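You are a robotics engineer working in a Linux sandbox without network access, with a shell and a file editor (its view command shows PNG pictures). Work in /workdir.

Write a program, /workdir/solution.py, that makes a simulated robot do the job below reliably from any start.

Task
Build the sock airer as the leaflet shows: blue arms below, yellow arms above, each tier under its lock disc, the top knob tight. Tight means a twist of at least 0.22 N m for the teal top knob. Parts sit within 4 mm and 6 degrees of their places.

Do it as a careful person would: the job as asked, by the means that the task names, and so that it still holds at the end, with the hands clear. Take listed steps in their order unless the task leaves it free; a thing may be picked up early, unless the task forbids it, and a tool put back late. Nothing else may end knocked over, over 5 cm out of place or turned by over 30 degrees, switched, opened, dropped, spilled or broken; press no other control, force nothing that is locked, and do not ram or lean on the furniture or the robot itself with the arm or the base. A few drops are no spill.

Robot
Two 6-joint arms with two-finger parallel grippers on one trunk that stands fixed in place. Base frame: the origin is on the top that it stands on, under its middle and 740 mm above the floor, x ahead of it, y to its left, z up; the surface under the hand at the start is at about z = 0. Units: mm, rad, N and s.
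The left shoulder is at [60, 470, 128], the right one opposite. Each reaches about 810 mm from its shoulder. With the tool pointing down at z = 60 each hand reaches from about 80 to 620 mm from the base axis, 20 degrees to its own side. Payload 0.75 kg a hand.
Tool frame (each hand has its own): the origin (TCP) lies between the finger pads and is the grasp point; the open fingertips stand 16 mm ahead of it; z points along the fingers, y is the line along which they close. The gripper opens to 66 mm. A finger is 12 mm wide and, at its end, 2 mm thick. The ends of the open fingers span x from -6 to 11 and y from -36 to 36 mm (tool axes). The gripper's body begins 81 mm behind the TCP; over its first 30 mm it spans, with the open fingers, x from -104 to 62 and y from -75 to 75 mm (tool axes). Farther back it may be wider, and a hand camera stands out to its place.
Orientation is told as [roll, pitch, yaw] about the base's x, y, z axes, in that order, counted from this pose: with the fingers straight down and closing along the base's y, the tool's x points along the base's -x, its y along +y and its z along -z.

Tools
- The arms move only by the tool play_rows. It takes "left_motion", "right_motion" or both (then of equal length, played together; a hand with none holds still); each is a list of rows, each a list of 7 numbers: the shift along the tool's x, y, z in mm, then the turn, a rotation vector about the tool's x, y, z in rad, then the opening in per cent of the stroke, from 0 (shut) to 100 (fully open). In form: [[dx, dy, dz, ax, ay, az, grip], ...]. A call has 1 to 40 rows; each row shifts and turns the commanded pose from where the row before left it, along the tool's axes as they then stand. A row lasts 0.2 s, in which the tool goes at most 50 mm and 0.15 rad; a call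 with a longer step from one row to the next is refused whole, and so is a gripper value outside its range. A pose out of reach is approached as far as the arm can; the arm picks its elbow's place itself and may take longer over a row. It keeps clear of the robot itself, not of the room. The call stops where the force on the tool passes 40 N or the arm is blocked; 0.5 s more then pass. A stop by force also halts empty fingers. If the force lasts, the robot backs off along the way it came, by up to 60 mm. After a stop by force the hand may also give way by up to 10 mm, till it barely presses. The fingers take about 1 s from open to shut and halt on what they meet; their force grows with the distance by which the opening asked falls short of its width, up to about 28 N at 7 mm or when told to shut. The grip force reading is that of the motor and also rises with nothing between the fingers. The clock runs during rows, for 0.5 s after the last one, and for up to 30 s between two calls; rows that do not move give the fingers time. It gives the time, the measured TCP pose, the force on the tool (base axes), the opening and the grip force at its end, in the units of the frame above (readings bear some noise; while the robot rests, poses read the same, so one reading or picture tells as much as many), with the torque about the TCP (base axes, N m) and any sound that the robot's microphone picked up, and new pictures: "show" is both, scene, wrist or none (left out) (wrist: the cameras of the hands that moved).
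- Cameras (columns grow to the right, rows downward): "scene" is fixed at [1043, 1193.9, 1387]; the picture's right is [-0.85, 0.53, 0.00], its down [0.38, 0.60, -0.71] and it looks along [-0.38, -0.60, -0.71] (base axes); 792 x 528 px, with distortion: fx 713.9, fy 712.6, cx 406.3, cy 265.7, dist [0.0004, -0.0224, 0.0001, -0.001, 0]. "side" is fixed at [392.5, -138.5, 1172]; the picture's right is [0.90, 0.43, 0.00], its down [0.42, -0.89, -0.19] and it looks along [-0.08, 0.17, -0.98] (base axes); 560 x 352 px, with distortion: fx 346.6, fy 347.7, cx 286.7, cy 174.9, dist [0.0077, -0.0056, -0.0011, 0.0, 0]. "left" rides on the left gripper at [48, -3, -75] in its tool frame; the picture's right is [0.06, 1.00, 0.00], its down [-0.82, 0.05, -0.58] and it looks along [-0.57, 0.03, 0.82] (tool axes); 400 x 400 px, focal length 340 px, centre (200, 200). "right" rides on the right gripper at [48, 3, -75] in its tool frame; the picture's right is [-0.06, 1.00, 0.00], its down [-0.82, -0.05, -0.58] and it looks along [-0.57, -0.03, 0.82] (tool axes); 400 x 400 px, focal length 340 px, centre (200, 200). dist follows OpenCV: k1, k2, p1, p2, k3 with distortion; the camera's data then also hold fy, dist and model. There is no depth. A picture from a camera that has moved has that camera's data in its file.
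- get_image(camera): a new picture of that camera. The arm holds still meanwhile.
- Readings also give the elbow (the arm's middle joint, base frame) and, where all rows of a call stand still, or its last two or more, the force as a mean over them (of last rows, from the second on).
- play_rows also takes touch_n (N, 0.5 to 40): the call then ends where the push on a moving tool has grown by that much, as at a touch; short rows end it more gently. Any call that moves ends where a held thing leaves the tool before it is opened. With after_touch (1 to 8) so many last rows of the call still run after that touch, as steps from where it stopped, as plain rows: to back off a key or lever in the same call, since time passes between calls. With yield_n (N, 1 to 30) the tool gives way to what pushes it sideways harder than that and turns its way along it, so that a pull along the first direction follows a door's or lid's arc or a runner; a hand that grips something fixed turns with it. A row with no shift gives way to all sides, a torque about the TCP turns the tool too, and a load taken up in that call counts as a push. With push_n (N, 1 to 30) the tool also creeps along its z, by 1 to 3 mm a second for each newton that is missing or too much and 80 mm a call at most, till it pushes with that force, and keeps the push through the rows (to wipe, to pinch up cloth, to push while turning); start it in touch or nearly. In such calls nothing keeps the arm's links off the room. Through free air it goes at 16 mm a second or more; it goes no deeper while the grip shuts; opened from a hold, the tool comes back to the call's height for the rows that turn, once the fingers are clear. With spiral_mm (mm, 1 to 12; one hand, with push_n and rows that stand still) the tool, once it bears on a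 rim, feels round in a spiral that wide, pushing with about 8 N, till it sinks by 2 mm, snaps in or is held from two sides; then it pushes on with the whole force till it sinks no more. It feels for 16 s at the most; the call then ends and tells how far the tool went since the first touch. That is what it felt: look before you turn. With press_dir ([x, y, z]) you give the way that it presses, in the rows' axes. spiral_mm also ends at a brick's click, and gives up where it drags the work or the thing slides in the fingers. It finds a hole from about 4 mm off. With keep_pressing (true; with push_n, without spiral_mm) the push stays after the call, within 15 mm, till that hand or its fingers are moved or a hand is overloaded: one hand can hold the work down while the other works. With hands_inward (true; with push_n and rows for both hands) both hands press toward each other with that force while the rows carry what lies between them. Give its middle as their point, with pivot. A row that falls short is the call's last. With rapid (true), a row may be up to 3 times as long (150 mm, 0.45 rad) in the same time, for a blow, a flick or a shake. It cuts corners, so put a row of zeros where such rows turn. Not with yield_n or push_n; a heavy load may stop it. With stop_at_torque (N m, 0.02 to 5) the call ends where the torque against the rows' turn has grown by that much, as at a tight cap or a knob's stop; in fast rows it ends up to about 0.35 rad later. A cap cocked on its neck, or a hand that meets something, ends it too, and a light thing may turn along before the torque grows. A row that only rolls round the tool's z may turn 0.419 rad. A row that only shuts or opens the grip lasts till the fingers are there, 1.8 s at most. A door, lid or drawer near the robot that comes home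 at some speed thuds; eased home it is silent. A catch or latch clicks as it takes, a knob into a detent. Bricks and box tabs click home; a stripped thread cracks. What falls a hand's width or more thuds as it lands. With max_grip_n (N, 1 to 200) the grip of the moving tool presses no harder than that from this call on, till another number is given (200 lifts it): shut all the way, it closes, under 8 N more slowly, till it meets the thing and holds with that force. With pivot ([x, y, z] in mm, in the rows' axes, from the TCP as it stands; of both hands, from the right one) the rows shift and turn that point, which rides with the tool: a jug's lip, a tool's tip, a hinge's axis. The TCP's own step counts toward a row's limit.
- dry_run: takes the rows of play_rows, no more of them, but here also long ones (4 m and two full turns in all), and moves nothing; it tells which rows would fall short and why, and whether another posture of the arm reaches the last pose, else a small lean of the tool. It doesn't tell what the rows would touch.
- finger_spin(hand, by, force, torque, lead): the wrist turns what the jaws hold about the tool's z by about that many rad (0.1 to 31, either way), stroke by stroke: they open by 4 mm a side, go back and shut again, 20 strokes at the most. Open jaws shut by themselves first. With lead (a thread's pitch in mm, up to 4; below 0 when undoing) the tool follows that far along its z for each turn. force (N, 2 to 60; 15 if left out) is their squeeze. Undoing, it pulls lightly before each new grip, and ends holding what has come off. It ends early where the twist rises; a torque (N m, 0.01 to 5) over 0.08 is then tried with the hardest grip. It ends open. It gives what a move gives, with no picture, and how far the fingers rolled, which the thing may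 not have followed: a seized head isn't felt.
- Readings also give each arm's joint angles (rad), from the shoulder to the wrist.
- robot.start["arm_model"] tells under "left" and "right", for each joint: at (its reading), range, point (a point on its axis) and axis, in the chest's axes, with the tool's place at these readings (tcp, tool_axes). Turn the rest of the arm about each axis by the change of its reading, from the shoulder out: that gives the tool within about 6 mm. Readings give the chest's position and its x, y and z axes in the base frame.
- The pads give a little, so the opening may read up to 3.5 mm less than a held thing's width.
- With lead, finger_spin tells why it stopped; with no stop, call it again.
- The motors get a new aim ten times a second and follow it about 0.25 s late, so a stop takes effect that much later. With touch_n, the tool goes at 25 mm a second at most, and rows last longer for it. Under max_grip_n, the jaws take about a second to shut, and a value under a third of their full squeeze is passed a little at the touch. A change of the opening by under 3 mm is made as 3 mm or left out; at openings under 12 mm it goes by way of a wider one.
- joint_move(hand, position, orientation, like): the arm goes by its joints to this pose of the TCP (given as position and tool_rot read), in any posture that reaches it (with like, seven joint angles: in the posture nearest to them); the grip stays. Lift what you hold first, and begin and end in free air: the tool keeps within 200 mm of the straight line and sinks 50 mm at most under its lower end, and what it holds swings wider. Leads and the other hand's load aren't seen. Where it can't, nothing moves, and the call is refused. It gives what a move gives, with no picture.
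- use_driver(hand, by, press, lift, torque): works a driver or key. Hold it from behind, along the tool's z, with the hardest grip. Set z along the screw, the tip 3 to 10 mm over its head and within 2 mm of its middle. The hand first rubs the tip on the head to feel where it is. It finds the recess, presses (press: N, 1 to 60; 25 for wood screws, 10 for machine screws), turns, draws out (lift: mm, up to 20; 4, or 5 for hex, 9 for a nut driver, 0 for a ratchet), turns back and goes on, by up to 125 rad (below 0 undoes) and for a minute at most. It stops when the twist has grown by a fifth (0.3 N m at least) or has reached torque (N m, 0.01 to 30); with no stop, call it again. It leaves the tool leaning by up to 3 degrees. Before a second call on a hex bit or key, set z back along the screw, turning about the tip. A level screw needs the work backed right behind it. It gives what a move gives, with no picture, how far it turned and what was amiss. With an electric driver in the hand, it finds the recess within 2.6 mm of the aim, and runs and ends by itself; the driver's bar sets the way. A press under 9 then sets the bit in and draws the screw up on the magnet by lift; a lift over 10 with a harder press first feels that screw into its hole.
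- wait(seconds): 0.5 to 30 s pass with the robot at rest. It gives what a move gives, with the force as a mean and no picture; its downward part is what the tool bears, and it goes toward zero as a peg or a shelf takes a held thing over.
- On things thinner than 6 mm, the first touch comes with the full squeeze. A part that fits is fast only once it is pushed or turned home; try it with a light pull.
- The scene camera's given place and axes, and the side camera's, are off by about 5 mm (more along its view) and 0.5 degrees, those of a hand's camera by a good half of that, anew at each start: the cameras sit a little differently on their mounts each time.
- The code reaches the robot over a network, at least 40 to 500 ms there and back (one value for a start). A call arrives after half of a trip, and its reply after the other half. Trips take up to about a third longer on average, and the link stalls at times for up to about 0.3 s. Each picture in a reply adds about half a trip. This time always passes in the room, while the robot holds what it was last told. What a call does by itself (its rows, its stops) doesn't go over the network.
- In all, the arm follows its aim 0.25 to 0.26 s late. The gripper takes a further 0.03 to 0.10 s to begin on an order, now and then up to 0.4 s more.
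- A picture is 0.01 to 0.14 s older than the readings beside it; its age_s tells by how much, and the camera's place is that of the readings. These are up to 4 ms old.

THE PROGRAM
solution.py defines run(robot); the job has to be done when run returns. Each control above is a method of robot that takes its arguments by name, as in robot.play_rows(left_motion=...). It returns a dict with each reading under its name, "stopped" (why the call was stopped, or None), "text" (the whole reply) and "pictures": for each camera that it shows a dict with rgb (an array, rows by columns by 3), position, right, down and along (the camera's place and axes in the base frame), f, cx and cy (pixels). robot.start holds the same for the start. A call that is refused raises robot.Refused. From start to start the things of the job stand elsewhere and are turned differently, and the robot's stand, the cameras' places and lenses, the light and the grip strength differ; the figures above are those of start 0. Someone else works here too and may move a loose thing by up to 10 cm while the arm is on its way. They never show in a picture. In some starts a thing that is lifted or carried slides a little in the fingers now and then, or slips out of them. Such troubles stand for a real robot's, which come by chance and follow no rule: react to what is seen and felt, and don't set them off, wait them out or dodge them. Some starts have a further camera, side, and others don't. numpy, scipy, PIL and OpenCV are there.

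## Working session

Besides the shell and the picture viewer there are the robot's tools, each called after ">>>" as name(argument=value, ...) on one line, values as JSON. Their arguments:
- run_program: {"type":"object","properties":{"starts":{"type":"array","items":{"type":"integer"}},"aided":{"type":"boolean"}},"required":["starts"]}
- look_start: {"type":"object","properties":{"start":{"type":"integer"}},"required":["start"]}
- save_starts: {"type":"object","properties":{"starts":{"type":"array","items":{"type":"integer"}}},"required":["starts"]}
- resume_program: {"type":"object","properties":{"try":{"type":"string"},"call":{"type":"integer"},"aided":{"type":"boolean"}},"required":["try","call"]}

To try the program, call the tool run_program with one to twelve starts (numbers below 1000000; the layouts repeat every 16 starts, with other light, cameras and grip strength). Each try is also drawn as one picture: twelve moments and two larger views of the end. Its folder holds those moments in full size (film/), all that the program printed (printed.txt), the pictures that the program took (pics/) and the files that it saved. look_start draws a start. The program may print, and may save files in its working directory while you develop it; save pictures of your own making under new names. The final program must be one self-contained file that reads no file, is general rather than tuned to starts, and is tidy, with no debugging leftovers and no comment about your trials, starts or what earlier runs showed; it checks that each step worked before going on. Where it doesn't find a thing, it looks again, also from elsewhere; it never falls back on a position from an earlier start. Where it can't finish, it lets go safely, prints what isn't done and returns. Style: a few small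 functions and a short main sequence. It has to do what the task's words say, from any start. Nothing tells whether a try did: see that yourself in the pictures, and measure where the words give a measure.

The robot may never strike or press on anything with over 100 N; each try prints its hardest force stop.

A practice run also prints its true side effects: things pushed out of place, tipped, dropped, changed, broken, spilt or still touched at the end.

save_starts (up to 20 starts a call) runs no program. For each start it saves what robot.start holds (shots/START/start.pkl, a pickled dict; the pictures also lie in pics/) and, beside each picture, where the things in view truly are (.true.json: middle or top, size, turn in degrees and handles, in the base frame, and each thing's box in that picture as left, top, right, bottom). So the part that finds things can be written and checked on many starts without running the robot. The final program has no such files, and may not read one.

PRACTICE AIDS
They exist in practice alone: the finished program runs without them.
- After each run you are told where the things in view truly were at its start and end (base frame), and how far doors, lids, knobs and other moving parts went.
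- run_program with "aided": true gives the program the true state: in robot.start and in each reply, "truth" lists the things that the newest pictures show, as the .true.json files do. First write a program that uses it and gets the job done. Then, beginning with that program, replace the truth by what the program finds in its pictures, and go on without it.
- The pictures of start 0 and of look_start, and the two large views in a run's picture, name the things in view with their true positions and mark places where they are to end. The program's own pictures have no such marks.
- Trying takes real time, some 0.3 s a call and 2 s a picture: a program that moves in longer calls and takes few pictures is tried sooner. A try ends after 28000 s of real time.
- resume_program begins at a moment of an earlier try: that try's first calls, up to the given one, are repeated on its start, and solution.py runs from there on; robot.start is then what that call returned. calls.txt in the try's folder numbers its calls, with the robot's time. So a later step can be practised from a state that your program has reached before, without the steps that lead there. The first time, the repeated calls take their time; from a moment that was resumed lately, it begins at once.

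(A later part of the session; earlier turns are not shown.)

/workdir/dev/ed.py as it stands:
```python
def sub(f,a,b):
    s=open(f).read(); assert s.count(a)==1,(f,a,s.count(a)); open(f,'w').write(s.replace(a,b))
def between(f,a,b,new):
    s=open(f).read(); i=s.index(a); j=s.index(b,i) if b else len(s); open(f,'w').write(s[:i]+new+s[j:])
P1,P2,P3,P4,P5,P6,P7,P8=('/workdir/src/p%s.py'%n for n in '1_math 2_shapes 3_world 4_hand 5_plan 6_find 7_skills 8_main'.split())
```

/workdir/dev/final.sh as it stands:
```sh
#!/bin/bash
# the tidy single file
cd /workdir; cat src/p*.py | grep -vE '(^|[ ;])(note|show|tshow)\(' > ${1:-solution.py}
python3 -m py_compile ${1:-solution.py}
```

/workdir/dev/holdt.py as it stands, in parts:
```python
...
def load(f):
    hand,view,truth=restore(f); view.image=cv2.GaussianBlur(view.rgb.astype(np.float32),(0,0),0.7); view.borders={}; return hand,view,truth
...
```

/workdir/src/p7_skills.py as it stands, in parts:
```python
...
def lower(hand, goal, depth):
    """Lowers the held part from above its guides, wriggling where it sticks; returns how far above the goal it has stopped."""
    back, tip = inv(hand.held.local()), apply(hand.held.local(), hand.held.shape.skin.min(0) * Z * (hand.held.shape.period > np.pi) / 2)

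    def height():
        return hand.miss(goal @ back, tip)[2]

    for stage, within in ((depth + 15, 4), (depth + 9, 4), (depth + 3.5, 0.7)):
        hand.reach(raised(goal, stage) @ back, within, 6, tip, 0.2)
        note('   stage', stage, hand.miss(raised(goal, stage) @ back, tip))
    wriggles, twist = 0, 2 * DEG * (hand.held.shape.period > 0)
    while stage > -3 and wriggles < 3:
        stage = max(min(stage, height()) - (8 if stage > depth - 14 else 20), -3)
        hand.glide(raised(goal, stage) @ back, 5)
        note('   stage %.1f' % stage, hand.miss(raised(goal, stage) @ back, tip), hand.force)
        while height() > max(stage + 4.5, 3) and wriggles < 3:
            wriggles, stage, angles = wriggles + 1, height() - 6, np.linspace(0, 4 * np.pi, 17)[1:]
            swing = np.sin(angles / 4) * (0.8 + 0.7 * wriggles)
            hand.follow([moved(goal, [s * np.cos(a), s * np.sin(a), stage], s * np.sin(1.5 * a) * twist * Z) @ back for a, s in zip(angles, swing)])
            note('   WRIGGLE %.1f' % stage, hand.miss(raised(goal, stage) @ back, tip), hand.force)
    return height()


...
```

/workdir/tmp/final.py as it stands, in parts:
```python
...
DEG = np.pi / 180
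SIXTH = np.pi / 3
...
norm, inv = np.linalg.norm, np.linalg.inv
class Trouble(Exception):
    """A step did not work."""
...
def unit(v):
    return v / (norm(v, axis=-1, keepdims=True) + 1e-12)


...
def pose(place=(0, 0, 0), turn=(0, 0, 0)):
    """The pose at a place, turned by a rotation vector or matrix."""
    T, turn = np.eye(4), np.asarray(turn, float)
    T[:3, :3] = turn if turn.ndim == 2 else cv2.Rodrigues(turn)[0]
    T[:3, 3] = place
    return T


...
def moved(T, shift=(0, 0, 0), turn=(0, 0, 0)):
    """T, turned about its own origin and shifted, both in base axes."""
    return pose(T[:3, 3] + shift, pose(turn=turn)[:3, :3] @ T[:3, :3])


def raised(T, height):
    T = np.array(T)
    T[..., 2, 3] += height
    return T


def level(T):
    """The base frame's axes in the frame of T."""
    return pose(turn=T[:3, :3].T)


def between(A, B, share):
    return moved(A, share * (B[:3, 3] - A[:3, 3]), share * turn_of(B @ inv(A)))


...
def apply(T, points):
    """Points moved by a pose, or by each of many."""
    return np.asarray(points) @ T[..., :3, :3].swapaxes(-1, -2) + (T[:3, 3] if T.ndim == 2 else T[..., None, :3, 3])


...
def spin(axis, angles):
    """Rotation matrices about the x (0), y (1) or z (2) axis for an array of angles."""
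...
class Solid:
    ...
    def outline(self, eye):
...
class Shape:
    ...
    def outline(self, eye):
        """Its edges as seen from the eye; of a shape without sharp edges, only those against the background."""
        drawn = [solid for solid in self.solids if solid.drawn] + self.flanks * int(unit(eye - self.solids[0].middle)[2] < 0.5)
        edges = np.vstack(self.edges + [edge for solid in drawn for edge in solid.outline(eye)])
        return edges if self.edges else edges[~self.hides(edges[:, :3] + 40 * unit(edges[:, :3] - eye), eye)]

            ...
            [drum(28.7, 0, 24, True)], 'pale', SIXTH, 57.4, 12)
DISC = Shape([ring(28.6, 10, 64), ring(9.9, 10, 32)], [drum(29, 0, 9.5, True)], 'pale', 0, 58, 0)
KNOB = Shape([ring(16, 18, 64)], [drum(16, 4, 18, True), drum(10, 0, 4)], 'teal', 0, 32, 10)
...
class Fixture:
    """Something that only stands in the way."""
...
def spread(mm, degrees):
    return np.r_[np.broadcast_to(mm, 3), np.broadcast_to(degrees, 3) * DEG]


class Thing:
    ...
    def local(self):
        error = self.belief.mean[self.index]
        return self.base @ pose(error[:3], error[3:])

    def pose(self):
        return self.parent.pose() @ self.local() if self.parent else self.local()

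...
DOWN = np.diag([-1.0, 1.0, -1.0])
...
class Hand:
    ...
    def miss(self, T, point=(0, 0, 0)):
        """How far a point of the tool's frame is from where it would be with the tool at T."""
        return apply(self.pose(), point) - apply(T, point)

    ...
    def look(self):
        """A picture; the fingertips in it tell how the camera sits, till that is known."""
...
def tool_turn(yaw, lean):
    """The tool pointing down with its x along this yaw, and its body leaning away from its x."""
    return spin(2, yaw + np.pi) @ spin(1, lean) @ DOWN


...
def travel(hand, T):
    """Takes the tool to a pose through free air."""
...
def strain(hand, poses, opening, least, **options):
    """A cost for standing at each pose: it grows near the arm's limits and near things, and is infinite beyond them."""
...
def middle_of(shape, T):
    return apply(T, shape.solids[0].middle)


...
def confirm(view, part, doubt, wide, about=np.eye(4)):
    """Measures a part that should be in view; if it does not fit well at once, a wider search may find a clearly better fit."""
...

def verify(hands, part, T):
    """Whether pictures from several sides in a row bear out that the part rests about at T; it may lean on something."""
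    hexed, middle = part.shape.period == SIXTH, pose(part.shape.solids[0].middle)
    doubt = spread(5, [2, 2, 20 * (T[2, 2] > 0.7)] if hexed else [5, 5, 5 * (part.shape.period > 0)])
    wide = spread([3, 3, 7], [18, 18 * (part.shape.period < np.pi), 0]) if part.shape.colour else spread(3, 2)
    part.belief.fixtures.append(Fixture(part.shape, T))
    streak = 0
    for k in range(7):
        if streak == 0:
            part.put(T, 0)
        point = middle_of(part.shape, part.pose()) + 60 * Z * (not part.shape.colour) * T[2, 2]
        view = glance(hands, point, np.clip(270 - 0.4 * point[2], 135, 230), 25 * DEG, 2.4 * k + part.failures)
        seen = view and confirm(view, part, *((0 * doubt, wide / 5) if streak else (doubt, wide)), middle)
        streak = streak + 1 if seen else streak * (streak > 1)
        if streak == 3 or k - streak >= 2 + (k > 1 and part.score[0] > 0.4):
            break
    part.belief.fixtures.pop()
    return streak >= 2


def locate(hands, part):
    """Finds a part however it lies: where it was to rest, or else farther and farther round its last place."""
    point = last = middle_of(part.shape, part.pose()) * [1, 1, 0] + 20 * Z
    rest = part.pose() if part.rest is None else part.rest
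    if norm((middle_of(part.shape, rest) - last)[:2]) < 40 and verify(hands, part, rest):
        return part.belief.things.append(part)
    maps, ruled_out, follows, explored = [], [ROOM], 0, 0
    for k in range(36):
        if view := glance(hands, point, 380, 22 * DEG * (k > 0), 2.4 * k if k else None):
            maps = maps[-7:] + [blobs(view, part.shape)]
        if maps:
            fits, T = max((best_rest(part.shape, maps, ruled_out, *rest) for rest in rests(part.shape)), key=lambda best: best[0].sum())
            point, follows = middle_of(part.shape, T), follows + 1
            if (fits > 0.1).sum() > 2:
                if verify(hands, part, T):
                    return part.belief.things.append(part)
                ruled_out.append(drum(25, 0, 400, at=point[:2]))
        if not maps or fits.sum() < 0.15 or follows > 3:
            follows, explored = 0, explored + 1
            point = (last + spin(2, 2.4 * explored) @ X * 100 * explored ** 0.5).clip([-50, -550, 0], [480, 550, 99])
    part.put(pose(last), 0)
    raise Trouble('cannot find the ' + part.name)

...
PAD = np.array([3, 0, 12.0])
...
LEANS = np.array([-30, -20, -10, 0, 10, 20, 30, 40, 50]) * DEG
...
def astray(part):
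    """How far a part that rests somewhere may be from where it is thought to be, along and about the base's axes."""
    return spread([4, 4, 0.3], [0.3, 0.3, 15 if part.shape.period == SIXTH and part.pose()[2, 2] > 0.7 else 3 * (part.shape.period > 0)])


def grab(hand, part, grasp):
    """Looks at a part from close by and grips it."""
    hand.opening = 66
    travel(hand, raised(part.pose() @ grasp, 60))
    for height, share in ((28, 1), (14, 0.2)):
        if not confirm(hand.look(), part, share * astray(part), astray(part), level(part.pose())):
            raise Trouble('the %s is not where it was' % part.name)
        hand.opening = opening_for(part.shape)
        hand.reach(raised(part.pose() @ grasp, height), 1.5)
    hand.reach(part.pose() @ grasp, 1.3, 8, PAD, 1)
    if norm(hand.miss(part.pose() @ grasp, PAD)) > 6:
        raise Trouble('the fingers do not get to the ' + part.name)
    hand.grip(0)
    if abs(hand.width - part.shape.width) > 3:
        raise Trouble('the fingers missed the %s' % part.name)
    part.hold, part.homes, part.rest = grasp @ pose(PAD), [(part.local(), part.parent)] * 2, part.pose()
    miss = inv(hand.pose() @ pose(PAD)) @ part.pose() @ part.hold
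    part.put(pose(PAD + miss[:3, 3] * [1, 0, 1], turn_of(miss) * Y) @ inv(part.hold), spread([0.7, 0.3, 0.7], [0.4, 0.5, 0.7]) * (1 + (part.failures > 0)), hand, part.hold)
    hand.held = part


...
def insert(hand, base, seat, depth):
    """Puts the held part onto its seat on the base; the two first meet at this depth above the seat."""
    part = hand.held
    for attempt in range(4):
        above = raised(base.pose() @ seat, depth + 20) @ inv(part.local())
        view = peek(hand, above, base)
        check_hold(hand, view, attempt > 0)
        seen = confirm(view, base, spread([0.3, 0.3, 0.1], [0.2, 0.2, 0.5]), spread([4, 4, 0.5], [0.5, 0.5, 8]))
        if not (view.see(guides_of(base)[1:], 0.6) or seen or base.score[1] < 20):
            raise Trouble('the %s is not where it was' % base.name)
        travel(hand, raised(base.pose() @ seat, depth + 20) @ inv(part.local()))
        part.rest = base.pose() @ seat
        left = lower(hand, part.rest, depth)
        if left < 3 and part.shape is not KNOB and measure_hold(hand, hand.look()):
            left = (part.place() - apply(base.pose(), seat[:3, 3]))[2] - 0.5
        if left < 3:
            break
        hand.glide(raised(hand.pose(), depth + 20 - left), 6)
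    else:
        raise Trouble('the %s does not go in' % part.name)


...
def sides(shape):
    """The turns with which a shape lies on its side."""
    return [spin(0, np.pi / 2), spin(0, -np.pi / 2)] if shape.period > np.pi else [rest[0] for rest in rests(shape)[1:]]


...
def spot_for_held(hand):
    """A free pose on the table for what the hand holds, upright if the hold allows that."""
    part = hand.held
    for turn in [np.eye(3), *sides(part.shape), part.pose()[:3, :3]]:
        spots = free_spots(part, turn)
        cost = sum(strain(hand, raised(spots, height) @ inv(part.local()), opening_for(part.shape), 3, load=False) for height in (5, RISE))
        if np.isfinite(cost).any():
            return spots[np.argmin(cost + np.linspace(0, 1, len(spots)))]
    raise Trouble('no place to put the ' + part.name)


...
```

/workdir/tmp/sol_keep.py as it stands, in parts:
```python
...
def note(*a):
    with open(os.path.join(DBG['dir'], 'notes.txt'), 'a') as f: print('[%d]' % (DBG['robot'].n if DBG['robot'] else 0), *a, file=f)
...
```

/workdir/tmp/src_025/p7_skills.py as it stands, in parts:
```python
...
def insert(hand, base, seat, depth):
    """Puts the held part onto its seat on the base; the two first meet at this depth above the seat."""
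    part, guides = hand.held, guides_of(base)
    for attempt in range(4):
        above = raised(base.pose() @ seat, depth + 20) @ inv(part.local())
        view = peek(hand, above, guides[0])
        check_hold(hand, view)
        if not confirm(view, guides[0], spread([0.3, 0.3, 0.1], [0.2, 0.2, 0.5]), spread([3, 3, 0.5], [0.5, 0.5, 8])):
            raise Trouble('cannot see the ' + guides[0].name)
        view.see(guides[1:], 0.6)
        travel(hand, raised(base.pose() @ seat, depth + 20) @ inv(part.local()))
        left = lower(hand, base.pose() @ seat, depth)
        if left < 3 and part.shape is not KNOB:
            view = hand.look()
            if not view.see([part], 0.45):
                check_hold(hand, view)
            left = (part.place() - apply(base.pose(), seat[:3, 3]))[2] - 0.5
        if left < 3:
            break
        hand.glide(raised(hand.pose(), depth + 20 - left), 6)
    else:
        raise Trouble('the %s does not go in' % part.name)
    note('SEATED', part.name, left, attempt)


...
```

```bash
cd /workdir && cat src/p6_find.py; cat dev/dbg.py dev/build.sh
```

```text
# ---------------------------------------------------------------- finding the parts

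TABLE = np.array([[-180, -600], [560, 620]])
SWEEP = [(200, 0, 0, 10), (390, 70, 70, 10), (340, 330, -60, 0), (270, 500, 140, 20), (190, 260, 0, 15), (10, 220, 100, 0)]
CELL = 2.0
RACK_PITCH = 44


def likeness(view, colour):
    """How well each pixel has this colour, from 0 to 1."""
    def rise(value, low, high):
        return np.clip((value - low) / (high - low), 0, 1)

    r, g, b = np.moveaxis(view.image + 1, -1, 0)
    hue = (g - b) / np.maximum(r - b, 12)
    view.camera.tints.append(np.median(np.r_[hue[(r > 1.25 * b) & (hue < 0.62) & (r > 60)], 0.45]))
    hue = hue - np.percentile(view.camera.tints, 30)
    return {'pale': rise(b / r, 0.74, 0.86) * rise(b / r, 1.45, 1.3) * rise(g, 50, 70),
            'teal': rise(g / r, 1.1, 1.3) * rise(b / g, 1.18, 1.08),
            'blue': rise(b / r, 1.15, 1.35) * rise(b / g, 1.05, 1.15),
            'yellow': rise(hue, 0.14, 0.28) * rise((g - b) / r, 0.15, 0.25) * rise(r / g, 0.9, 1),
            'wood': rise(hue, 0.04, 0.1) * rise(b / r, 0.8, 0.72)}[colour].astype(np.float32)


def scan(view, shape, rest):
    """Poses, like rest but for place and yaw, where the picture has the shape's colour and size, and whether it shows it all."""
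    solid, eye = shape.solids[0], view.camera.pose()
    middle = apply(rest, solid.middle)
    floor = np.stack(np.meshgrid(*[np.arange(*span, CELL) for span in TABLE.T], [middle[2] + solid.half[2] / 2], indexing='ij'), -1)[:, :, 0]
    pixels = view.project(floor, eye)
    shown = clear_of(view.mask, pixels).astype(np.float32)
    colour = view.sample(pixels, likeness(view, shape.colour)) * shown
    steps = np.arange(-(count := int((norm(solid.half[:2]) + solid.radius + 14) / CELL)), count + 1) * CELL
    j, i, wide, high = cv2.boundingRect((cv2.blur(colour, (4, 4)) > 0.5).astype(np.uint8))
    floor, shown, colour = (a[max(0, i - count):i + high + count, max(0, j - count):j + wide + count] for a in (floor, shown, colour))
    patch = np.stack(np.meshgrid(steps, steps, [0], indexing='ij'), -1)[:, :, 0]
    scores, whole, yaws = [], [], [0.0] if solid.radius else np.arange(0, np.pi, (10 if shape is HOLDER else 4) * DEG)
    for yaw in yaws:
        out = Solid(-solid.half - 99 * Z, solid.half + 99 * Z, solid.radius).distance(patch @ spin(2, yaw))
        core, band = ((a / a.sum()).astype(np.float32) for a in (out < 0, (out > 2) & (out < 12)))
        inner, outer, inner_shown, outer_shown = (cv2.filter2D(a, -1, k, borderType=0) for a in (colour, shown) for k in (core, band))
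        scores.append((inner - outer * inner_shown / (outer_shown + 0.01)) / np.sqrt(inner_shown.clip(0.3)))
        whole.append(outer_shown > (0.985 if shape.period > np.pi else 0.7))
    best, found = np.max(scores, 0), []
    peaks = np.argwhere((best > 0.4) & (best == cv2.dilate(best, np.ones((13, 13)))))
    for i, j in sorted(peaks, key=lambda peak: -best[tuple(peak)])[:8]:
        k = np.argmax([score[i, j] for score in scores])
        found.append((best[i, j], pose(floor[i, j] * [1, 1, 0], yaws[k] * Z) @ pose(-middle * [1, 1, 0]) @ rest, whole[k][i, j]))
    return found


def middle_of(shape, T):
    return apply(T, shape.solids[0].middle)


def vacant(belief, shape, T):
    """Whether the middle of a shape at this pose is clear of all that is known."""
    middle = middle_of(shape, T)
    column = middle + np.outer([-20, 0, 20], Z) * (middle[2] > 25)
    return all(other.shape.distance(apply(inv(other.pose()), column)).min() > (-1 if other.shape is ROOM else 14)
               for other in belief.things + belief.fixtures[:1])


def poles_seen(view, holder, poles):
    """Tries both ways in which the poles may stand on their holder."""
    belief, tries = view.belief, []
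    start = belief.state()
    for side in (35, -35):
        belief.go_back(start)
        for pole in poles:
            pole.put(pose((side if pole.shape is LONG_POLE else -side, 0, 16)), spread([0.7, 0.7, 0.2], [0.2, 0.2, 3]), holder)
        view.see(poles, 0.4, 6)
        tries.append((min(pole.score[0] for pole in poles), belief.state(), [pole.base for pole in poles]))
    worse, better = sorted(tries, key=lambda t: t[0])
    if better[0] < max(0.45, worse[0] + 0.15):
        return False
    belief.go_back(better[1])
    for pole, base in zip(poles, better[2]):
        pole.base = base
    belief.things += poles
    return True


def discover(view, parts):
    """Looks in the picture for those of the parts whose place is not known; returns places worth a better look."""
    belief, leads = view.belief, []
    poles = [part for part in parts if not part.shape.colour and part not in belief.things]
    for shape in dict.fromkeys(part.shape for part in parts if part.shape.colour):
        missing = [part for part in parts if part.shape is shape and part not in belief.things]
        for score, T, whole in scan(view, shape, pose(50 * Z * (shape.period > np.pi))) if missing else ():
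            if missing and vacant(belief, shape, T):
                missing[0].put(T, spread([40, 40, 0.3], [0.3, 0.3, {0: 0, SIXTH: 20}.get(shape.period, 3)]))
                before, least = belief.state(), 0.78 if shape is DISC else 0.5 if shape in (HOLDER, FOOT, DISH, KNOB) else 0.65
                if whole and view.see(missing[:1], least, 12) and (shape is not HOLDER or poles_seen(view, missing[0], poles)):
                    belief.things.append(missing.pop(0))
                    leads += [(0.4, shape, T @ pose(side * RACK_PITCH * Y)) for side in (1, -1) if shape.period > np.pi]
                else:
                    belief.go_back(before)
                    leads.append((score, shape, T))
    return leads


def glance(hands, point, *how):
    """A picture of a point by the nearer hand that can take it, with all known things in it measured."""
    for hand in sorted(hands, key=lambda hand: norm(hand.links.shoulder - point)):
        try:
            view = look_at(hand, point, *how)
        except Trouble:
            continue
        view.see([thing for thing in hand.belief.things if thing.shape.colour])
        return view
    return None


def confirm(view, part, doubt, wide, about=np.eye(4)):
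    """Measures a part that should be in view; if it does not fit well at once, a wider search may find a clearly better fit."""
    start, tries = part.belief.state(), []
    for more, handicap in ((doubt, 0), (doubt + wide, 0.12)):
        part.belief.go_back(start)
        part.loosen(more, about)
        if view.see([part], 0.4 if part.shape is KNOB or not part.shape.colour and part.failures else 0.55):
            tries.append((part.score[0] - handicap, part.belief.state()))
        if part.score[0] > (0.5 if part.shape is KNOB and part.parent else 0.75):
            break
    part.belief.go_back(max(tries, key=lambda t: t[0])[1] if tries else start)
    return bool(tries)


def sweep(hands, lap):
    """Pictures of the whole table; each lap takes them from other sides."""
    for hand, side in zip(hands, (1, -1)):
        for x, y, turn, slant in SWEEP:
            point = np.array([x, side * y, 0.0])
            yield glance([hand], point, 380, slant * DEG, np.arctan2(*(point - hand.links.shoulder)[1::-1]) + side * turn * DEG + 2 * lap)


def follow_up(hands, parts, leads, visited, count):
    """Pictures of the places that are most likely to hold one of the parts that are missing."""
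    belief = hands[0].belief
    for _ in range(count):
        leads[:] = [(score, shape, T) for score, shape, T in leads
                    if any(part.shape is shape and part not in belief.things for part in parts) and vacant(belief, shape, T)]
        if leads:
            visits = [sum(norm(middle_of(shape, T) - point) < 30 for point in visited) for _, shape, T in leads]
            k = np.argmax([lead[0] - 0.3 * n for lead, n in zip(leads, visits)])
            _, shape, T = leads.pop(k) if visits[k] else leads[k]
            visited.append(middle_of(shape, T))
            high = shape is HOLDER
            yield glance(hands, visited[-1] + 70 * high * Z, 330, 20 * DEG * (high or visits[k] > 0), CHANCE.uniform(0, 7) if visits[k] else None)


def search(hands, parts, leads=()):
    """Looks over the table, and closer at all that may be a part, till the place of each part is known. Leads given come first.
    A lap that falls short may have taken a hub for a disc, so the next one seeks the discs anew."""
    belief, leads, visited = hands[0].belief, list(leads), []
    for lap in range(4):
        belief.things = [thing for thing in belief.things if thing not in parts or thing.shape is not DISC]
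        for view in itertools.chain(follow_up(hands, parts, leads, visited, 4), sweep(hands, lap), follow_up(hands, parts, leads, visited, 20)):
            leads += discover(view, parts) if view else []
            missing = [part.name for part in parts if part not in belief.things]
            if not missing:
                return
    raise Trouble('cannot find the ' + ', '.join(missing))


def orient(hands, arms):
    """Turns each arm's frame so that it begins at the end under which the tab is seen."""
    for arm in arms:
        for attempt in range(6):
            if abs(arm.vote) < 0.3:
                heading = yaw_of(arm.pose()) + np.pi / 2 + np.pi * attempt
                view = glance(hands, middle_of(arm.shape, arm.pose()), 350, 35 * DEG, heading)
                for other in arms if view else ():
                    other.vote += tab_vote(view, other)
        if abs(arm.vote) < 0.3:
            raise Trouble('cannot tell the ends of a %s apart' % arm.name)
    for arm in arms:
        if arm.vote < 0:
            arm.put(arm.pose() @ pose(2 * arm.shape.solids[0].middle * X, np.pi * Z), spread([1, 1, 0.3], 0.3))
            arm.vote *= -1


def tab_vote(view, arm):
    """Sets the arm's ends by a picture from its side, and tells how much more its first end looks like the tab than the other does."""
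    T, eye, bar = arm.pose(), view.camera.pose(), arm.shape.solids[0]
    sight, shifts = unit(apply(inv(T), eye[:3, 3]) - bar.middle), np.arange(-14, 14.1)
    ends = np.array([(side * (bar.half[0] + out), 0, 5) for out in (-4, -2, 2, 4) for side in (-1, 1)]) + bar.middle
    pixels = view.project(apply(T, ends + shifts[:, None, None] * X), eye)
    if arm.score[0] < 0.45 or abs(sight[1]) < 0.4 or not clear_of(view.mask, pixels[8:-8]).all():
        return 0.0
    fits = view.sample(pixels, likeness(view, arm.shape.colour)) @ np.repeat([1, -1], 4)
    shift = shifts[fits > fits.max() - 0.5].mean()
    if abs(shift) > 2:
        arm.put(T := T @ pose(shift * X), spread([1.5, 1, 0.3], 0.3))
    tab = np.array([(x, 3.7 * np.sign(sight[1]), z) for x in (-2, 0, 2) for z in (-14, -12, -10)])
    patches = [tab, tab * [-1, 1, 1] + 2 * bar.middle * X, tab * [9, 1.2, 0] + bar.middle - Z]
    tones = np.log(view.sample(view.project(apply(T, patches), eye)).mean(1) + 8)
    first, other = norm((tones - 0.8 * tones.mean(1, keepdims=True))[:2] - (tones[2] - 0.8 * tones[2].mean()), axis=1)
    return (other - first) / (other + first + 0.1)


def inspect(hands, part):
    """Measures a part, and its turn, from close by; the shiny ones show well only from some sides."""
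    for attempt in range(8):
        part.loosen(spread([2, 2, 0.1], [0.1, 0.1, 15 * (part.shape.period == SIXTH)]))
        glance(hands, part.place() + part.shape.top * Z, 135, (20 + 15 * (attempt % 2)) * DEG, 2.4 * attempt if attempt else None)
        if part.score[0] > 0.72 - 0.03 * attempt:
            return
    raise Trouble('cannot see the %s well' % part.name)


def align(hands, thing):
    """Has each hand look at the thing from close by, so that both agree on where it is."""
    for hand in hands:
        hand.belief.blur(hand.index, ARM_DOUBT / 6)
        glance([hand], thing.place() + thing.shape.top * Z, 170, 20 * DEG)

# ---- development hooks
import pickle, os, time, zlib
np.set_printoptions(precision=2, suppress=True, linewidth=200)
DBG = {'n': 0, 'dir': '.', 'robot': None}
def note(*a):
    with open(os.path.join(DBG['dir'], 'notes.txt'), 'a') as f: print('[%d]' % (DBG['robot'].n if DBG['robot'] else 0), *a, file=f)
class Recorder:
    def __init__(s, robot):
        s.r = robot; s.start = robot.start; s.Refused = robot.Refused; s.n = 0; s.truth = robot.start.get('truth'); DBG['robot'] = s
        s.dump(('start', {}, robot.start))
    def dump(s, item):
        if isinstance(s.r, Replay): return
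        with open('rec.pkl', 'ab') as f: pickle.dump(item, f)
    def __getattr__(s, name):
        if name.startswith('__'): raise AttributeError(name)
        def call(**kw):
            try: r = getattr(s.r, name)(**kw)
            except s.Refused as e:
                s.dump((name, kw, 'REFUSED ' + str(e))); note('REFUSED', name, e); raise
            s.n += 1; s.dump((name, kw, r)); s.truth = r.get('truth', s.truth)
            extra = [l for l in r['text'].split('\n') if not l.startswith(('time_s', 'left_', 'right_', 'chest', 'taken', 'stops so far')) and 'joints allow' not in l]
            if extra: note('   >>', extra)
            return r
        return call
def records(path):
    out = []
    with open(path, 'rb') as f:
        while True:
            try: out.append(pickle.load(f))
            except EOFError: return out
class Replay:
    class Refused(Exception): pass
    def __init__(s, path): s.L = records(path); s.start = s.L[0][2]; s.i = 0
    def __getattr__(s, name):
        if name.startswith('__'): raise AttributeError(name)
        def call(**kw):
            s.i += 1
            if s.i >= len(s.L) or s.L[s.i][0] != name: raise SystemExit('replay ends at %d: %s' % (s.i, name))
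            r = s.L[s.i][2]
            if isinstance(r, str): raise s.Refused(r)
            return r
        return call
def overlay(v, things, k=2):
    im = cv2.resize(v.rgb[..., ::-1], None, fx=k, fy=k, interpolation=cv2.INTER_CUBIC)
    for b, c in things:
        for u in v.outline(b)[1]: cv2.circle(im, tuple(np.round(((u + 0.5) * k - 0.5) * 16).astype(int)), 13, c, -1, cv2.LINE_AA, 4)
    return im
_see = View.see
def see(v, things, *a, **k):
    things = list(things); before = [inv(v.camera.pose()) @ t.pose() for t in things]
    seen = _see(v, things, *a, **k)
    note('see', v.camera.name, *['%s%s(%.2f,%d,%.1fmm,%.1fd)' % ('' if t in seen else '!', t.name, *getattr(t, 'score', (0, 0)), gap(b, inv(v.camera.pose()) @ t.pose())[0], gap(b, inv(v.camera.pose()) @ t.pose())[1] / DEG) for t, b in zip(things, before) if getattr(t, 'score', (0, 0))[1] > 0])
    v.shown = getattr(v, 'shown', {}); v.shown.update({t: (0, 0, 255) if t in seen else (255, 0, 255) for t in things})
    v.tag = getattr(v, 'tag', DBG['robot'].n if DBG['robot'] else 0)
    cv2.imwrite(os.path.join(DBG['dir'], 'v%04d_%s.jpg' % (v.tag, v.camera.name)), overlay(v, v.shown.items()), [1, 85])
    return seen
View.see = see
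def show(h, tag='', T=None):
    P = h.pose(); e = ''
    if T is not None: e = 'err %s %s' % (P[:3, 3] - T[:3, 3], turn_of(P @ inv(T)) / DEG)
    note(tag, h.side, 't', h.reply['time_s'], P[:3, 3], e, 'F', h.force, 'T', h.torque, 'w', h.width)
def truth(name=None):
    return [t for t in DBG['robot'].truth or [] if name is None or name in t['name']]
def tshow(name):
    note('   truth', [(t['name'][:9], t['centre'], t['yaw'], t['tilt']) for t in truth(name)])
def down(yaw, tilt=0.):
    return pose(turn=yaw * Z)[:3, :3] @ pose(turn=-tilt * Y)[:3, :3] @ DOWN
import io
def _named(): return {k: v for k, v in globals().items() if isinstance(v, (Shape, type)) and k[0] != '_'}
def checkpoint(state):
    names = {id(v): k for k, v in _named().items()}
    class P(pickle.Pickler):
        def persistent_id(s, o): return 'robot' if o is DBG['robot'] else names.get(id(o))
    with open(os.path.join(DBG['dir'], 'ck%04d.pkl' % DBG['robot'].n), 'wb') as f: P(f).dump((DBG['robot'].n, state))
    note('CHECKPOINT')
def restore(path, robot=None):
    class U(pickle.Unpickler):
        def persistent_load(s, k): return robot if k == 'robot' else globals()[k]
    n, state = U(open(path, 'rb')).load()
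    if robot is not None: robot.n = n
    return state
SLIP = {}; _luck = {'rng': None, 'left': None}
_play = Hand.play
def play(h, aims, **o):
    """development only: lets the held part go after a random carried distance"""
    if not h.held or h.opening > 0 or not SLIP: _luck['left'] = None; return _play(h, aims, **o)
    if _luck['rng'] is None: _luck['rng'] = np.random.default_rng(int(abs(h.belief.things[0].place()[0]) * 1000) + SLIP.get('seed', 0))
    if _luck['left'] is None: _luck['left'] = _luck['rng'].uniform(*SLIP.get('range', (30, 260))) if _luck['rng'].random() < SLIP.get(h.held.name, 0) * (h.held.failures < SLIP.get('again', 1)) else 1e9
    last = h.aim
    for k, a in enumerate(aims):
        _luck['left'] -= norm(a[:3, 3] - last[:3, 3]); last = a
        if _luck['left'] < 0:
            rows = h.rows(aims[:k + 1])[-38:] if k < 30 else None
            if rows is None: _luck['left'] = 1; break
            rows[-1][6] = min(100, (h.width + 14) / .66); rows += [[0.] * 6 + [rows[-1][6]]] * 2
            h.robot.play_rows(**{h.side + '_motion': rows})
            h.read(h.robot.play_rows(**{h.side + '_motion': [[0.] * 6 + [min(100, (h.width + 14) / .66) if h.width > 20 else 0.]] * 2})); h.aim_known = False
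            note('EVENT slipped', h.held.name, h.pose()[:3, 3]); _luck['left'] = 1e9
            raise Trouble('the %s has slipped out' % h.held.name)
    return _play(h, aims, **o)
Hand.play = play
#!/bin/bash
# build.sh extra files...
cd /workdir; cat src/p*.py > solution.py
for f in "$@"; do cat dev/$f >> solution.py; done
python3 -m py_compile solution.py
```

```bash
cd /workdir && cat > tmp/e31.py <<'EOF'
import sys; sys.path.insert(0,'dev')
from ed import *
P6B='/workdir/src/p6b_locate.py'
sub(P2,"'pale', 0, 58, 0)","'pale', 0, 56.3, 0)")
between(P6B,"def verify(","    part.belief.fixtures.append(Fixture(part.shape, T))",'''def settled(shape, T):
    """The pose T, laid flat if it nearly is, and then on the table if it nearly touches it."""
    up, middle = T[:3, :3] @ T[2, :3].round(), pose(shape.solids[0].middle)
    if unit(up)[2] < 0.94 or norm(up) > 1.1:
        return T
    T = moved(T @ middle, turn=np.cross(up, Z)) @ inv(middle)
    lowest = apply(T, shape.skin)[:, 2].min()
    return raised(T, -lowest * (lowest < 5))


def verify(hands, part, T):
    """Whether pictures from several sides in a row bear out that the part rests about at T; it may lean on something."""
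    shape, axes = part.shape, pose(part.shape.solids[0].middle) @ level(T) @ pose(turn=np.arctan2(T[1, 0], T[0, 0]) * Z)
    flat = abs(T[2, :3]).max() > 0.998 and apply(T, shape.skin)[:, 2].min() < 7
    tip, yaw = 0.5 if flat else 2 if shape.period == SIXTH else 5, 20 if shape.period == SIXTH and T[2, 2] > 0.7 else 4 * (shape.period > 0)
    doubt = spread([5, 5, 0.7 if flat else 5], [tip, tip, yaw])
    wide = spread([3, 3, 7], [18, 5 if shape.period > np.pi else 18, 0]) if shape.colour else spread(3, 2)
''')
sub(P6B,"    part.belief.fixtures.append(Fixture(part.shape, T))","    part.belief.fixtures.append(Fixture(shape, T))")
sub(P6B,"point = middle_of(part.shape, part.pose()) + 60 * Z * (not part.shape.colour) * T[2, 2]","point = middle_of(shape, part.pose()) + 60 * Z * (not shape.colour) * T[2, 2]")
sub(P6B,"else (doubt, wide)), middle)","else (doubt, wide)), axes)")
sub(P6B,"                if verify(hands, part, T):","                if verify(hands, part, settled(part.shape, T)):")
sub(P7,"""        if not confirm(hand.look(), part, share * astray(part), astray(part), level(part.pose())):
            raise""","""        view = hand.look()
        if not confirm(view, part, share * astray(part), astray(part), level(part.pose())) and len(view.outline(part)[0]) > 25:
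            raise""")
sub(P7,"part.hold, part.homes, part.rest = grasp @ pose(PAD), [(part.local(), part.parent)] * 2, part.pose()",
 "part.hold, part.homes, part.rest = grasp @ pose(PAD), [(part.pose(), None)] * 2 + [(part.local(), part.parent)], part.pose()")
sub(P7,"""        note('   stage', stage, hand.miss(raised(goal, stage) @ back, tip))
""","""        note('   stage', stage, hand.miss(raised(goal, stage) @ back, tip))
        if norm(hand.miss(raised(goal, stage) @ back, tip) * [1, 1, 0.2]) > within + 3:
            raise Trouble('the %s does not get over its seat' % hand.held.name)
""")
sub(P7,"""        travel(hand, raised(base.pose() @ seat, depth + 20) @ inv(part.local()))
        part.rest""","""        tools = raised([base.pose() @ seat @ inv(part.local())] * 2, [5, depth + 20])
        if np.isinf(strain(hand, tools, hand.width, -2, load=False)).any():
            raise Trouble('the %s cannot be fitted as it is held' % part.name)
        travel(hand, tools[1])
        part.rest""")
sub(P7,"""    for turn in [np.eye(3), *sides(part.shape), part.pose()[:3, :3]]:
""","""    tipped = sorted(tool_turn(0, LEANS[::2]) @ part.local()[:3, :3], key=lambda turn: -abs(turn[2]).max())
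    for turn in [np.eye(3), *sides(part.shape), *tipped]:
""")
EOF
python3 tmp/e31.py && bash dev/final.sh tmp/final.py && ls runs | tail -3 && for d in runs/030_*; do echo $d; grep -E 'wring|eased [-0-9]' $d/notes.txt | tail -6 | cut -c1-130; done 2>/dev/null | head -60
```

```text
030_start48
030_start49
030_start50
runs/030_start32
[811]    wring -19.54822076698152 [ 0.12 -0.12  0.32] [-1.7  2.1 -0.5] 30.8
[812]    wring -20.16981930013501 [-0.05 -0.04  0.41] [-2.6  3.7  0.3] 30.8
[813]    wring -21.34317019310696 [-0.21  0.04  0.42] [-4.1  3.6  0.6] 30.8
[814]    wring -21.779635557408294 [-0.14  0.01  0.43] [-2.9  1.4  0.8] 30.8
[815]    wring -22.824647732722873 [-0.22  0.05  0.46] [-3.2  4.  -0.2] 30.8
[816]    eased -5.617217567846143 [ 0.15  0.13 -0.14]
runs/030_start35
[906]    wring 1.7690291159043705 [ 0.27 -0.01  0.4 ] [-0.3 -3.3  2.1] 30.4
[907]    wring 0.6668677584880423 [ 0.23 -0.02  0.41] [-0.3 -4.   2. ] 30.4
[908]    wring -0.20386737237548894 [0.16 0.   0.37] [-1.3 -4.4  2.8] 30.4
[909]    wring -1.1576682396776243 [0.15 0.02 0.43] [-0.7 -4.4  2.8] 30.4
[910]    wring -1.902219103761402 [ 0.08 -0.07  0.47] [-0.5 -3.8  2. ] 30.4
[911]    eased 16.457106457291903 [-0.04  0.15 -0.15]
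runs/030_start39
runs/030_start41
[1280]    wring 51.89267270408739 [ 0.17 -0.19  0.33] [ 0.  -4.7  9.6] 31.9
[1281]    wring 50.89270650997847 [ 0.   -0.11  0.29] [ 0.1 -3.7  8.3] 31.9
[1282]    wring 49.97291329674345 [ 0.15 -0.16  0.37] [ 0.1 -4.9  8.5] 32.0
[1283]    wring 49.35644504598174 [ 0.14 -0.04  0.39] [-0.1 -5.5  7.6] 32.0
[1284]    wring 48.14477630870295 [ 0.12 -0.03  0.43] [-1.  -6.1  8.3] 32.0
[1285]    eased 65.82156998071132 [-0.19 -0.02 -0.14]
runs/030_start43
[910]    wring 32.33213871478356 [ 0.21 -0.1   0.39] [-1.6 -5.7  9.4] 32.9
[911]    wring 31.87109465801288 [-0.32 -0.21  0.24] [-0.3 -6.3  7.2] 32.9
[912]    wring 30.322755728792682 [ 0.34 -0.05  0.42] [-0.6 -3.8  9.5] 32.9
[913]    wring 29.1381122022123 [ 0.27 -0.19  0.38] [-0.8 -4.6  8.5] 32.9
[914]    wring 28.612021616452495 [ 0.14 -0.15  0.45] [ 0.  -5.6  9. ] 32.9
[915]    eased 46.03639637839521 [-0.52 -0.07 -0.19]
runs/030_start44
[810]    wring 29.470194852313846 [ 0.   -0.13  0.26] [ 0.1 -3.6  2.5] 32.0
[811]    wring 28.331462584121798 [ 0.12 -0.05  0.35] [-0.7 -6.2  3.6] 32.0
[812]    wring 27.424631688871898 [0.27 0.01 0.36] [-0.7 -5.3  3.7] 32.0
[813]    wring 26.631714370458027 [ 0.15 -0.11  0.38] [-0.5 -4.8  4.2] 32.0
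[814]    wring 25.440177614808736 [ 0.34 -0.05  0.42] [-1.3 -4.7  4.3] 32.0
[815]    eased 43.922902997852596 [-0.18 -0.03 -0.13]
runs/030_start45
runs/030_start46
[879]    wring 40.099623125108074 [ 0.1  -0.06  0.34] [1.1 0.8 1. ] 30.6
[880]    wring 39.53157165508932 [ 0.08 -0.03  0.34] [2.  2.4 0.6] 30.6
[881]    wring 38.01398865725597 [-0.18  0.08  0.35] [2.7 3.6 2.6] 30.6
[882]    wring 37.443708988561895 [-0.01  0.05  0.39] [2.6 3.9 3.4] 30.6
[883]    wring 36.2767461277402 [-0.05  0.08  0.43] [3.2 4.1 2.8] 30.6
[884]    eased 54.00182601342765 [ 0.14 -0.19 -0.1 ]
runs/030_start47
[837]    wring 64.66860289514007 [0.09 0.02 0.24] [ 0.2 -7.6  4. ] 32.8
[838]    wring 63.67981175105721 [ 0.08 -0.01  0.33] [ 0.7 -7.9  3.1] 32.8
[839]    wring 62.790735511628455 [-0.04  0.    0.37] [ 1.  -9.   4.1] 32.8
[840]    wring 61.741259771879925 [0.02 0.   0.39] [ 0.7 -8.8  3.2] 32.8
[841]    wring 60.7070049995288 [ 0.07 -0.04  0.34] [ 1.4 -9.2  3.1] 32.8
[842]    eased 77.56733201682806 [-0.16  0.05 -0.1 ]
runs/030_start48
[780]    wring -12.31105612271762 [ 0.13 -0.01  0.33] [ 1.5 -4.8  3.3] 30.6
[781]    wring -13.331480607731018 [ 0.12 -0.01  0.37] [-0.2 -4.8  2.3] 30.4
[782]    wring -14.336845008485392 [ 0.17 -0.12  0.39] [ 0.5 -4.1  0.2] 30.4
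[783]    wring -15.102521623464044 [ 0.06 -0.08  0.39] [ 1.2 -6.2  1.8] 30.4
[784]    wring -16.310952662160958 [ 0.27 -0.03  0.46] [-0.3  0.2  0.4] 30.4
[785]    eased 1.6921005947521897 [-0.31  0.06 -0.16]
runs/030_start49
runs/030_start50
```

```bash
cd /workdir && cat > tmp/k2.py <<'EOF'
import pickle,sys
def records(path):
    out=[]
    with open(path,'rb') as f:
        while True:
            try: out.append(pickle.load(f))
            except EOFError: return out
L=records('runs/030_start32/rec.pkl')
print(len(L))
for i in range(795,min(len(L),824)):
    n,kw,r=L[i]
    t=[x for x in r.get('truth',[]) if 'knob' in x['name']]
    side='left' if 'left_motion' in kw else 'right'
    print(i,n,r['time_s'],r[side+'_ft_torque'][2],r[side+'_grip_width'],r[side+'_joint angles'][-1],[(x['centre'],x['yaw']) for x in t], len(r.get('truth',[])))
EOF
python3 tmp/k2.py
```

```text
823
795 play_rows 1771.3 0.09 30.7 1.831 [] 16
796 play_rows 1772.6 0.05 43.7 1.829 [] 16
797 play_rows 1776.1 -0.01 43.7 2.991 [] 16
798 play_rows 1777.3 0.04 33.0 2.995 [] 16
799 play_rows 1780.8 0.12 33.0 1.826 [] 16
800 play_rows 1782.1 0.0 44.0 1.826 [] 16
801 play_rows 1785.6 -0.02 44.0 2.99 [] 16
802 play_rows 1786.8 0.01 30.8 2.991 [] 16
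803 play_rows 1791.4 -0.03 30.8 2.108 [] 16
804 play_rows 1792.3 0.19 30.8 2.101 [] 16
805 play_rows 1793.2 0.22 30.8 2.082 [] 16
806 play_rows 1794.1 0.32 30.8 2.065 [] 16
807 play_rows 1795.1 0.28 30.8 2.054 [] 16
808 play_rows 1795.9 0.33 30.8 2.039 [] 16
809 play_rows 1797.0 0.19 30.8 2.023 [] 16
810 play_rows 1798.1 0.31 30.8 2.012 [] 16
811 play_rows 1799.2 0.32 30.8 2.002 [] 16
812 play_rows 1800.0 0.41 30.8 1.993 [] 16
813 play_rows 1801.1 0.42 30.8 1.981 [] 16
814 play_rows 1802.0 0.43 30.8 1.976 [] 16
815 play_rows 1802.8 0.46 30.8 1.962 [] 16
816 play_rows 1804.3 -0.14 30.8 2.203 [] 16
817 play_rows 1805.2 0.06 30.8 2.133 [] 16
818 play_rows 1806.5 -0.01 39.8 2.124 [] 16
819 play_rows 1809.6 0.01 39.8 2.218 [] 16Traceback (most recent call last):
  File "/workdir/tmp/k2.py", line 14, in <module>
    print(i,n,r['time_s'],r[side+'_ft_torque'][2],r[side+'_grip_width'],r[side+'_joint angles'][-1],[(x['centre'],x['yaw']) for x in t], len(r.get('truth',[])))
              ~^^^^^^^^^^
KeyError: 'time_s'
```

```bash
cd /workdir && cat > tmp/k2.py <<'EOF'
import pickle,sys
def records(path):
    out=[]
    with open(path,'rb') as f:
        while True:
            try: out.append(pickle.load(f))
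            except EOFError: return out
L=records('runs/030_start32/rec.pkl')
for i in range(690,len(L)):
    n,kw,r=L[i]
    if n=='get_image': print(i,n,kw,[(x['name'][:14],x['yaw']) for x in r['truth']])
print({k:v for k,v in L[820][2]['truth'][0].items()})
print([ (k,len(v)) for k,v in L[816][1].items()], L[816][1].keys())
EOF
python3 tmp/k2.py; ls runs/030_start32 | grep -v '^v0' | grep -v '^ck' ; tail -30 runs/030_start32/calls.txt | cut -c1-100 | head -8
```

```text
820 get_image {'camera': 'left'} [('airer foot', 91.0), ('teal drip dish', 131.0), ('long airer pol', 147.0), ('white hub', 87.0), ('long blue arm', -93.0), ('long blue arm', -153.0), ('long blue arm', -33.0), ('long blue arm', 147.0), ('long blue arm', 27.0), ('long blue arm', 87.0), ('grey lock disc', 104.0), ('short airer po', -153.0), ('white hub', -93.0), ('short yellow a', 87.0), ('short yellow a', 147.0), ('short yellow a', 27.0)]
{'name': 'airer foot', 'centre': [168.0, 52.0, 31.0], 'size': [180.0, 180.0, 62.0], 'yaw': 91.0, 'tilt': 0, 'foot_top_z': [0.0, 62.0]}
[('left_motion', 4)] dict_keys(['left_motion'])
calls.txt
film
film.png
notes.txt
pics
printed.txt
rec.pkl
solution.py
793 1766.2 s play_rows
794 1767.8 s play_rows
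795 1771.3 s play_rows
796 1772.6 s play_rows
797 1776.1 s play_rows
798 1777.3 s play_rows
799 1780.8 s play_rows
800 1782.1 s play_rows
```

```bash
cd /workdir && cat > dev/ex18.py <<'EOF'

def run(robot):
    L=records('/workdir/runs/030_start32/rec.pkl')
    R=tool_turn(-np.pi/2,0)
    R=spin(0,62*DEG)@R
    print('tool z',R[:,2],'x',R[:,0])
    ang=Rotation.from_matrix(R@DOWN).as_euler('xyz')
    r=robot.joint_move(hand='right',position=[300,-250,330],orientation=ang.tolist())
    def tr(tag,r=None):
        t=robot.get_image(camera='right')['truth']
        print(tag,len(t),[(x['name'][:12],x['yaw'],x['centre'][2]) for x in t if 'knob' in x['name'] or 'pole' in x['name'] or 'hub' in x['name']], r and (r['left_ft_torque'][2],r['left_joint angles'][-1]))
    tr('wrung')
    for i in (816,817,818):
        tr(i,robot.play_rows(**L[i][1]))
    robot.play_rows(left_motion=[[0,0,0,0,0,0,0]]*2)
    tr('regrip')
    for k in range(8):
        tr('tighten',robot.play_rows(left_motion=[[0,0,0,0,0,2*DEG,0]]))
    for k in range(20):
        tr('undo',robot.play_rows(left_motion=[[0,0,0,0,0,-2.5*DEG,0]]))
EOF
bash dev/build.sh dbg.py ex18.py; python3 - <<'EOF'
import pickle
L=[]
with open('/workdir/runs/030_start32/rec.pkl','rb') as f:
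    while True:
        try: L.append(pickle.load(f))
        except EOFError: break
print(L[814][1],L[816][1]); print(L[815][2]['right_position'],L[815][2]['left_position'])
EOF
```

```text
{'left_motion': [[-0.6, -0.4, -0.0, -0.0072, -0.0035, 0.0139, 0.0]]} {'left_motion': [[2.6, 6.2, -6.0, 0.0635, 0.0137, -0.0897, 0.0], [-0.3, 0.6, 0.1, 0.0386, 0.0013, -0.0672, 0.0], [-0.3, 0.6, 0.1, 0.0388, 0.0014, -0.0674, 0.0], [-0.2, 0.5, -0.1, 0.039, 0.0015, -0.0674, 0.0]]}
[305.8, -467.4, 299.4] [182.6, 54.9, 333.7]
```

>>> resume_program(try="030_start32", call=815, aided=true)

```text
start 32: the program ran to its end; ended at 1843 s after 66 calls; force stops 0; side effects: sa disc2 is still touched; sa knob is still touched; picture: runs/031_start32/film.png
truly, at the start (base frame, mm): airer foot middle [220.0, 150.0, 31.0], turned 90.0 degrees; teal drip dish middle [47.0, -190.0, 15.0], turned -97.0 degrees; long airer pole middle [8.0, 246.0, 111.0], turned 113.0 degrees; white hub middle [310.0, -6.0, 12.0], turned 55.0 degrees; long blue arm middle [417.0, -188.0, 33.0], turned 84.0 degrees; long blue arm middle [373.0, -183.0, 33.0], turned 84.0 degrees; long blue arm middle [329.0, -178.0, 33.0], turned 84.0 degrees; long blue arm middle [285.0, -173.0, 33.0], turned 84.0 degrees; long blue arm middle [242.0, -169.0, 33.0], turned 84.0 degrees; long blue arm middle [198.0, -164.0, 33.0], turned 84.0 degrees; grey lock disc middle [147.0, 331.0, 5.0], turned -111.0 degrees; short airer pole middle [-20.0, 311.0, 88.0], turned 113.0 degrees; white hub middle [455.0, 133.0, 12.0], turned -144.0 degrees; short yellow arm middle [431.0, 412.0, 33.0], turned 88.0 degrees; short yellow arm middle [387.0, 413.0, 33.0], turned 88.0 degrees; short yellow arm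 middle [343.0, 415.0, 33.0], turned 88.0 degrees
truly, at the end (base frame, mm): airer foot middle [168.0, 52.0, 31.0], turned 91.0 degrees; teal drip dish middle [169.0, 52.0, 37.0], turned 131.0 degrees; long airer pole middle [168.0, 51.0, 129.0], turned 156.0 degrees; white hub middle [168.0, 51.0, 161.0], turned 97.0 degrees; long blue arm middle [179.0, -33.0, 157.0], turned -83.0 degrees; long blue arm middle [101.0, 0.0, 156.0], turned -143.0 degrees; long blue arm middle [246.0, 18.0, 156.0], turned -23.0 degrees; long blue arm middle [90.0, 84.0, 157.0], turned 157.0 degrees; long blue arm middle [235.0, 103.0, 157.0], turned 37.0 degrees; long blue arm middle [157.0, 135.0, 157.0], turned 97.0 degrees; grey lock disc middle [169.0, 52.0, 190.0], turned 114.0 degrees; short airer pole middle [171.0, 50.0, 267.0], turned -141.0 degrees; white hub middle [172.0, 50.0, 292.0], turned -82.0 degrees; short yellow arm middle [162.0, 111.0, 291.0], turned 99.0 degrees; short yellow arm middle [114.0, 72.0, 292.0], turned 159.0 degrees; short yellow arm middle [220.0, 89.0, 288.0], turned 39.0 degrees
2.0)] (-0.02, 1.963)
undo 16 [('long airer p', 146.0, 129.0), ('white hub', 87.0, 161.0), ('short airer ', -156.0, 267.0), ('white hub', -97.0, 292.0)] (-0.07, 2.0)
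undo 16 [('long airer p', 146.0, 129.0), ('white hub', 87.0, 161.0), ('short airer ', -154.0, 267.0), ('white hub', -95.0, 292.0)] (-0.04, 2.046)
undo 16 [('long airer p', 147.0, 129.0), ('white hub', 88.0, 161.0), ('short airer ', -152.0, 267.0), ('white hub', -93.0, 292.0)] (-0.13, 2.079)
undo 16 [('long airer p', 148.0, 129.0), ('white hub', 89.0, 161.0), ('short airer ', -151.0, 267.0), ('white hub', -92.0, 292.0)] (-0.04, 2.121)
undo 16 [('long airer p', 150.0, 129.0), ('white hub', 91.0, 161.0), ('short airer ', -149.0, 267.0), ('white hub', -90.0, 292.0)] (-0.07, 2.155)
undo 16 [('long airer p', 151.0, 129.0), ('white hub', 92.0, 161.0), ('short airer ', -147.0, 267.0), ('white hub', -88.0, 292.0)] (-0.15, 2.197)
undo 16 [('long airer p', 153.0, 129.0), ('white hub', 94.0, 161.0), ('short airer ', -146.0, 267.0), ('white hub', -87.0, 292.0)] (-0.12, 2.236)
undo 16 [('long airer p', 155.0, 129.0), ('white hub', 95.0, 161.0), ('short airer ', -144.0, 267.0), ('white hub', -85.0, 292.0)] (-0.16, 2.272)
undo 16 [('long airer p', 155.0, 129.0), ('white hub', 96.0, 161.0), ('short airer ', -142.0, 267.0), ('white hub', -83.0, 292.0)] (-0.21, 2.307)
undo 16 [('long airer p', 156.0, 129.0), ('white hub', 97.0, 161.0), ('short airer ', -142.0, 267.0), ('white hub', -83.0, 292.0)] (-0.14, 2.349)
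undo 16 [('long airer p', 156.0, 129.0), ('white hub', 97.0, 161.0), ('short airer ', -142.0, 267.0), ('white hub', -83.0, 292.0)] (-0.16, 2.393)
undo 16 [('long airer p', 156.0, 129.0), ('white hub', 97.0, 161.0), ('short airer ', -142.0, 267.0), ('white hub', -83.0, 292.0)] (-0.19, 2.436)
undo 16 [('long airer p', 156.0, 129.0), ('white hub', 97.0, 161.0), ('short airer ', -142.0, 267.0), ('white hub', -83.0, 292.0)] (-0.23, 2.48)
undo 16 [('long airer p', 156.0, 129.0), ('white hub', 97.0, 161.0), ('short airer ', -142.0, 267.0), ('white hub', -83.0, 292.0)] (-0.28, 2.512)
undo 16 [('long airer p', 156.0, 129.0), ('white hub', 97.0, 161.0), ('short airer ', -142.0, 267.0), ('white hub', -83.0, 292.0)] (-0.27, 2.545)
undo 16 [('long airer p', 156.0, 129.0), ('white hub', 97.0, 161.0), ('short airer ', -142.0, 267.0), ('white hub', -82.0, 292.0)] (-0.16, 2.606)
undo 16 [('long airer p', 156.0, 129.0), ('white hub', 97.0, 161.0), ('short airer ', -141.0, 267.0), ('white hub', -82.0, 292.0)] (-0.28, 2.653)
```

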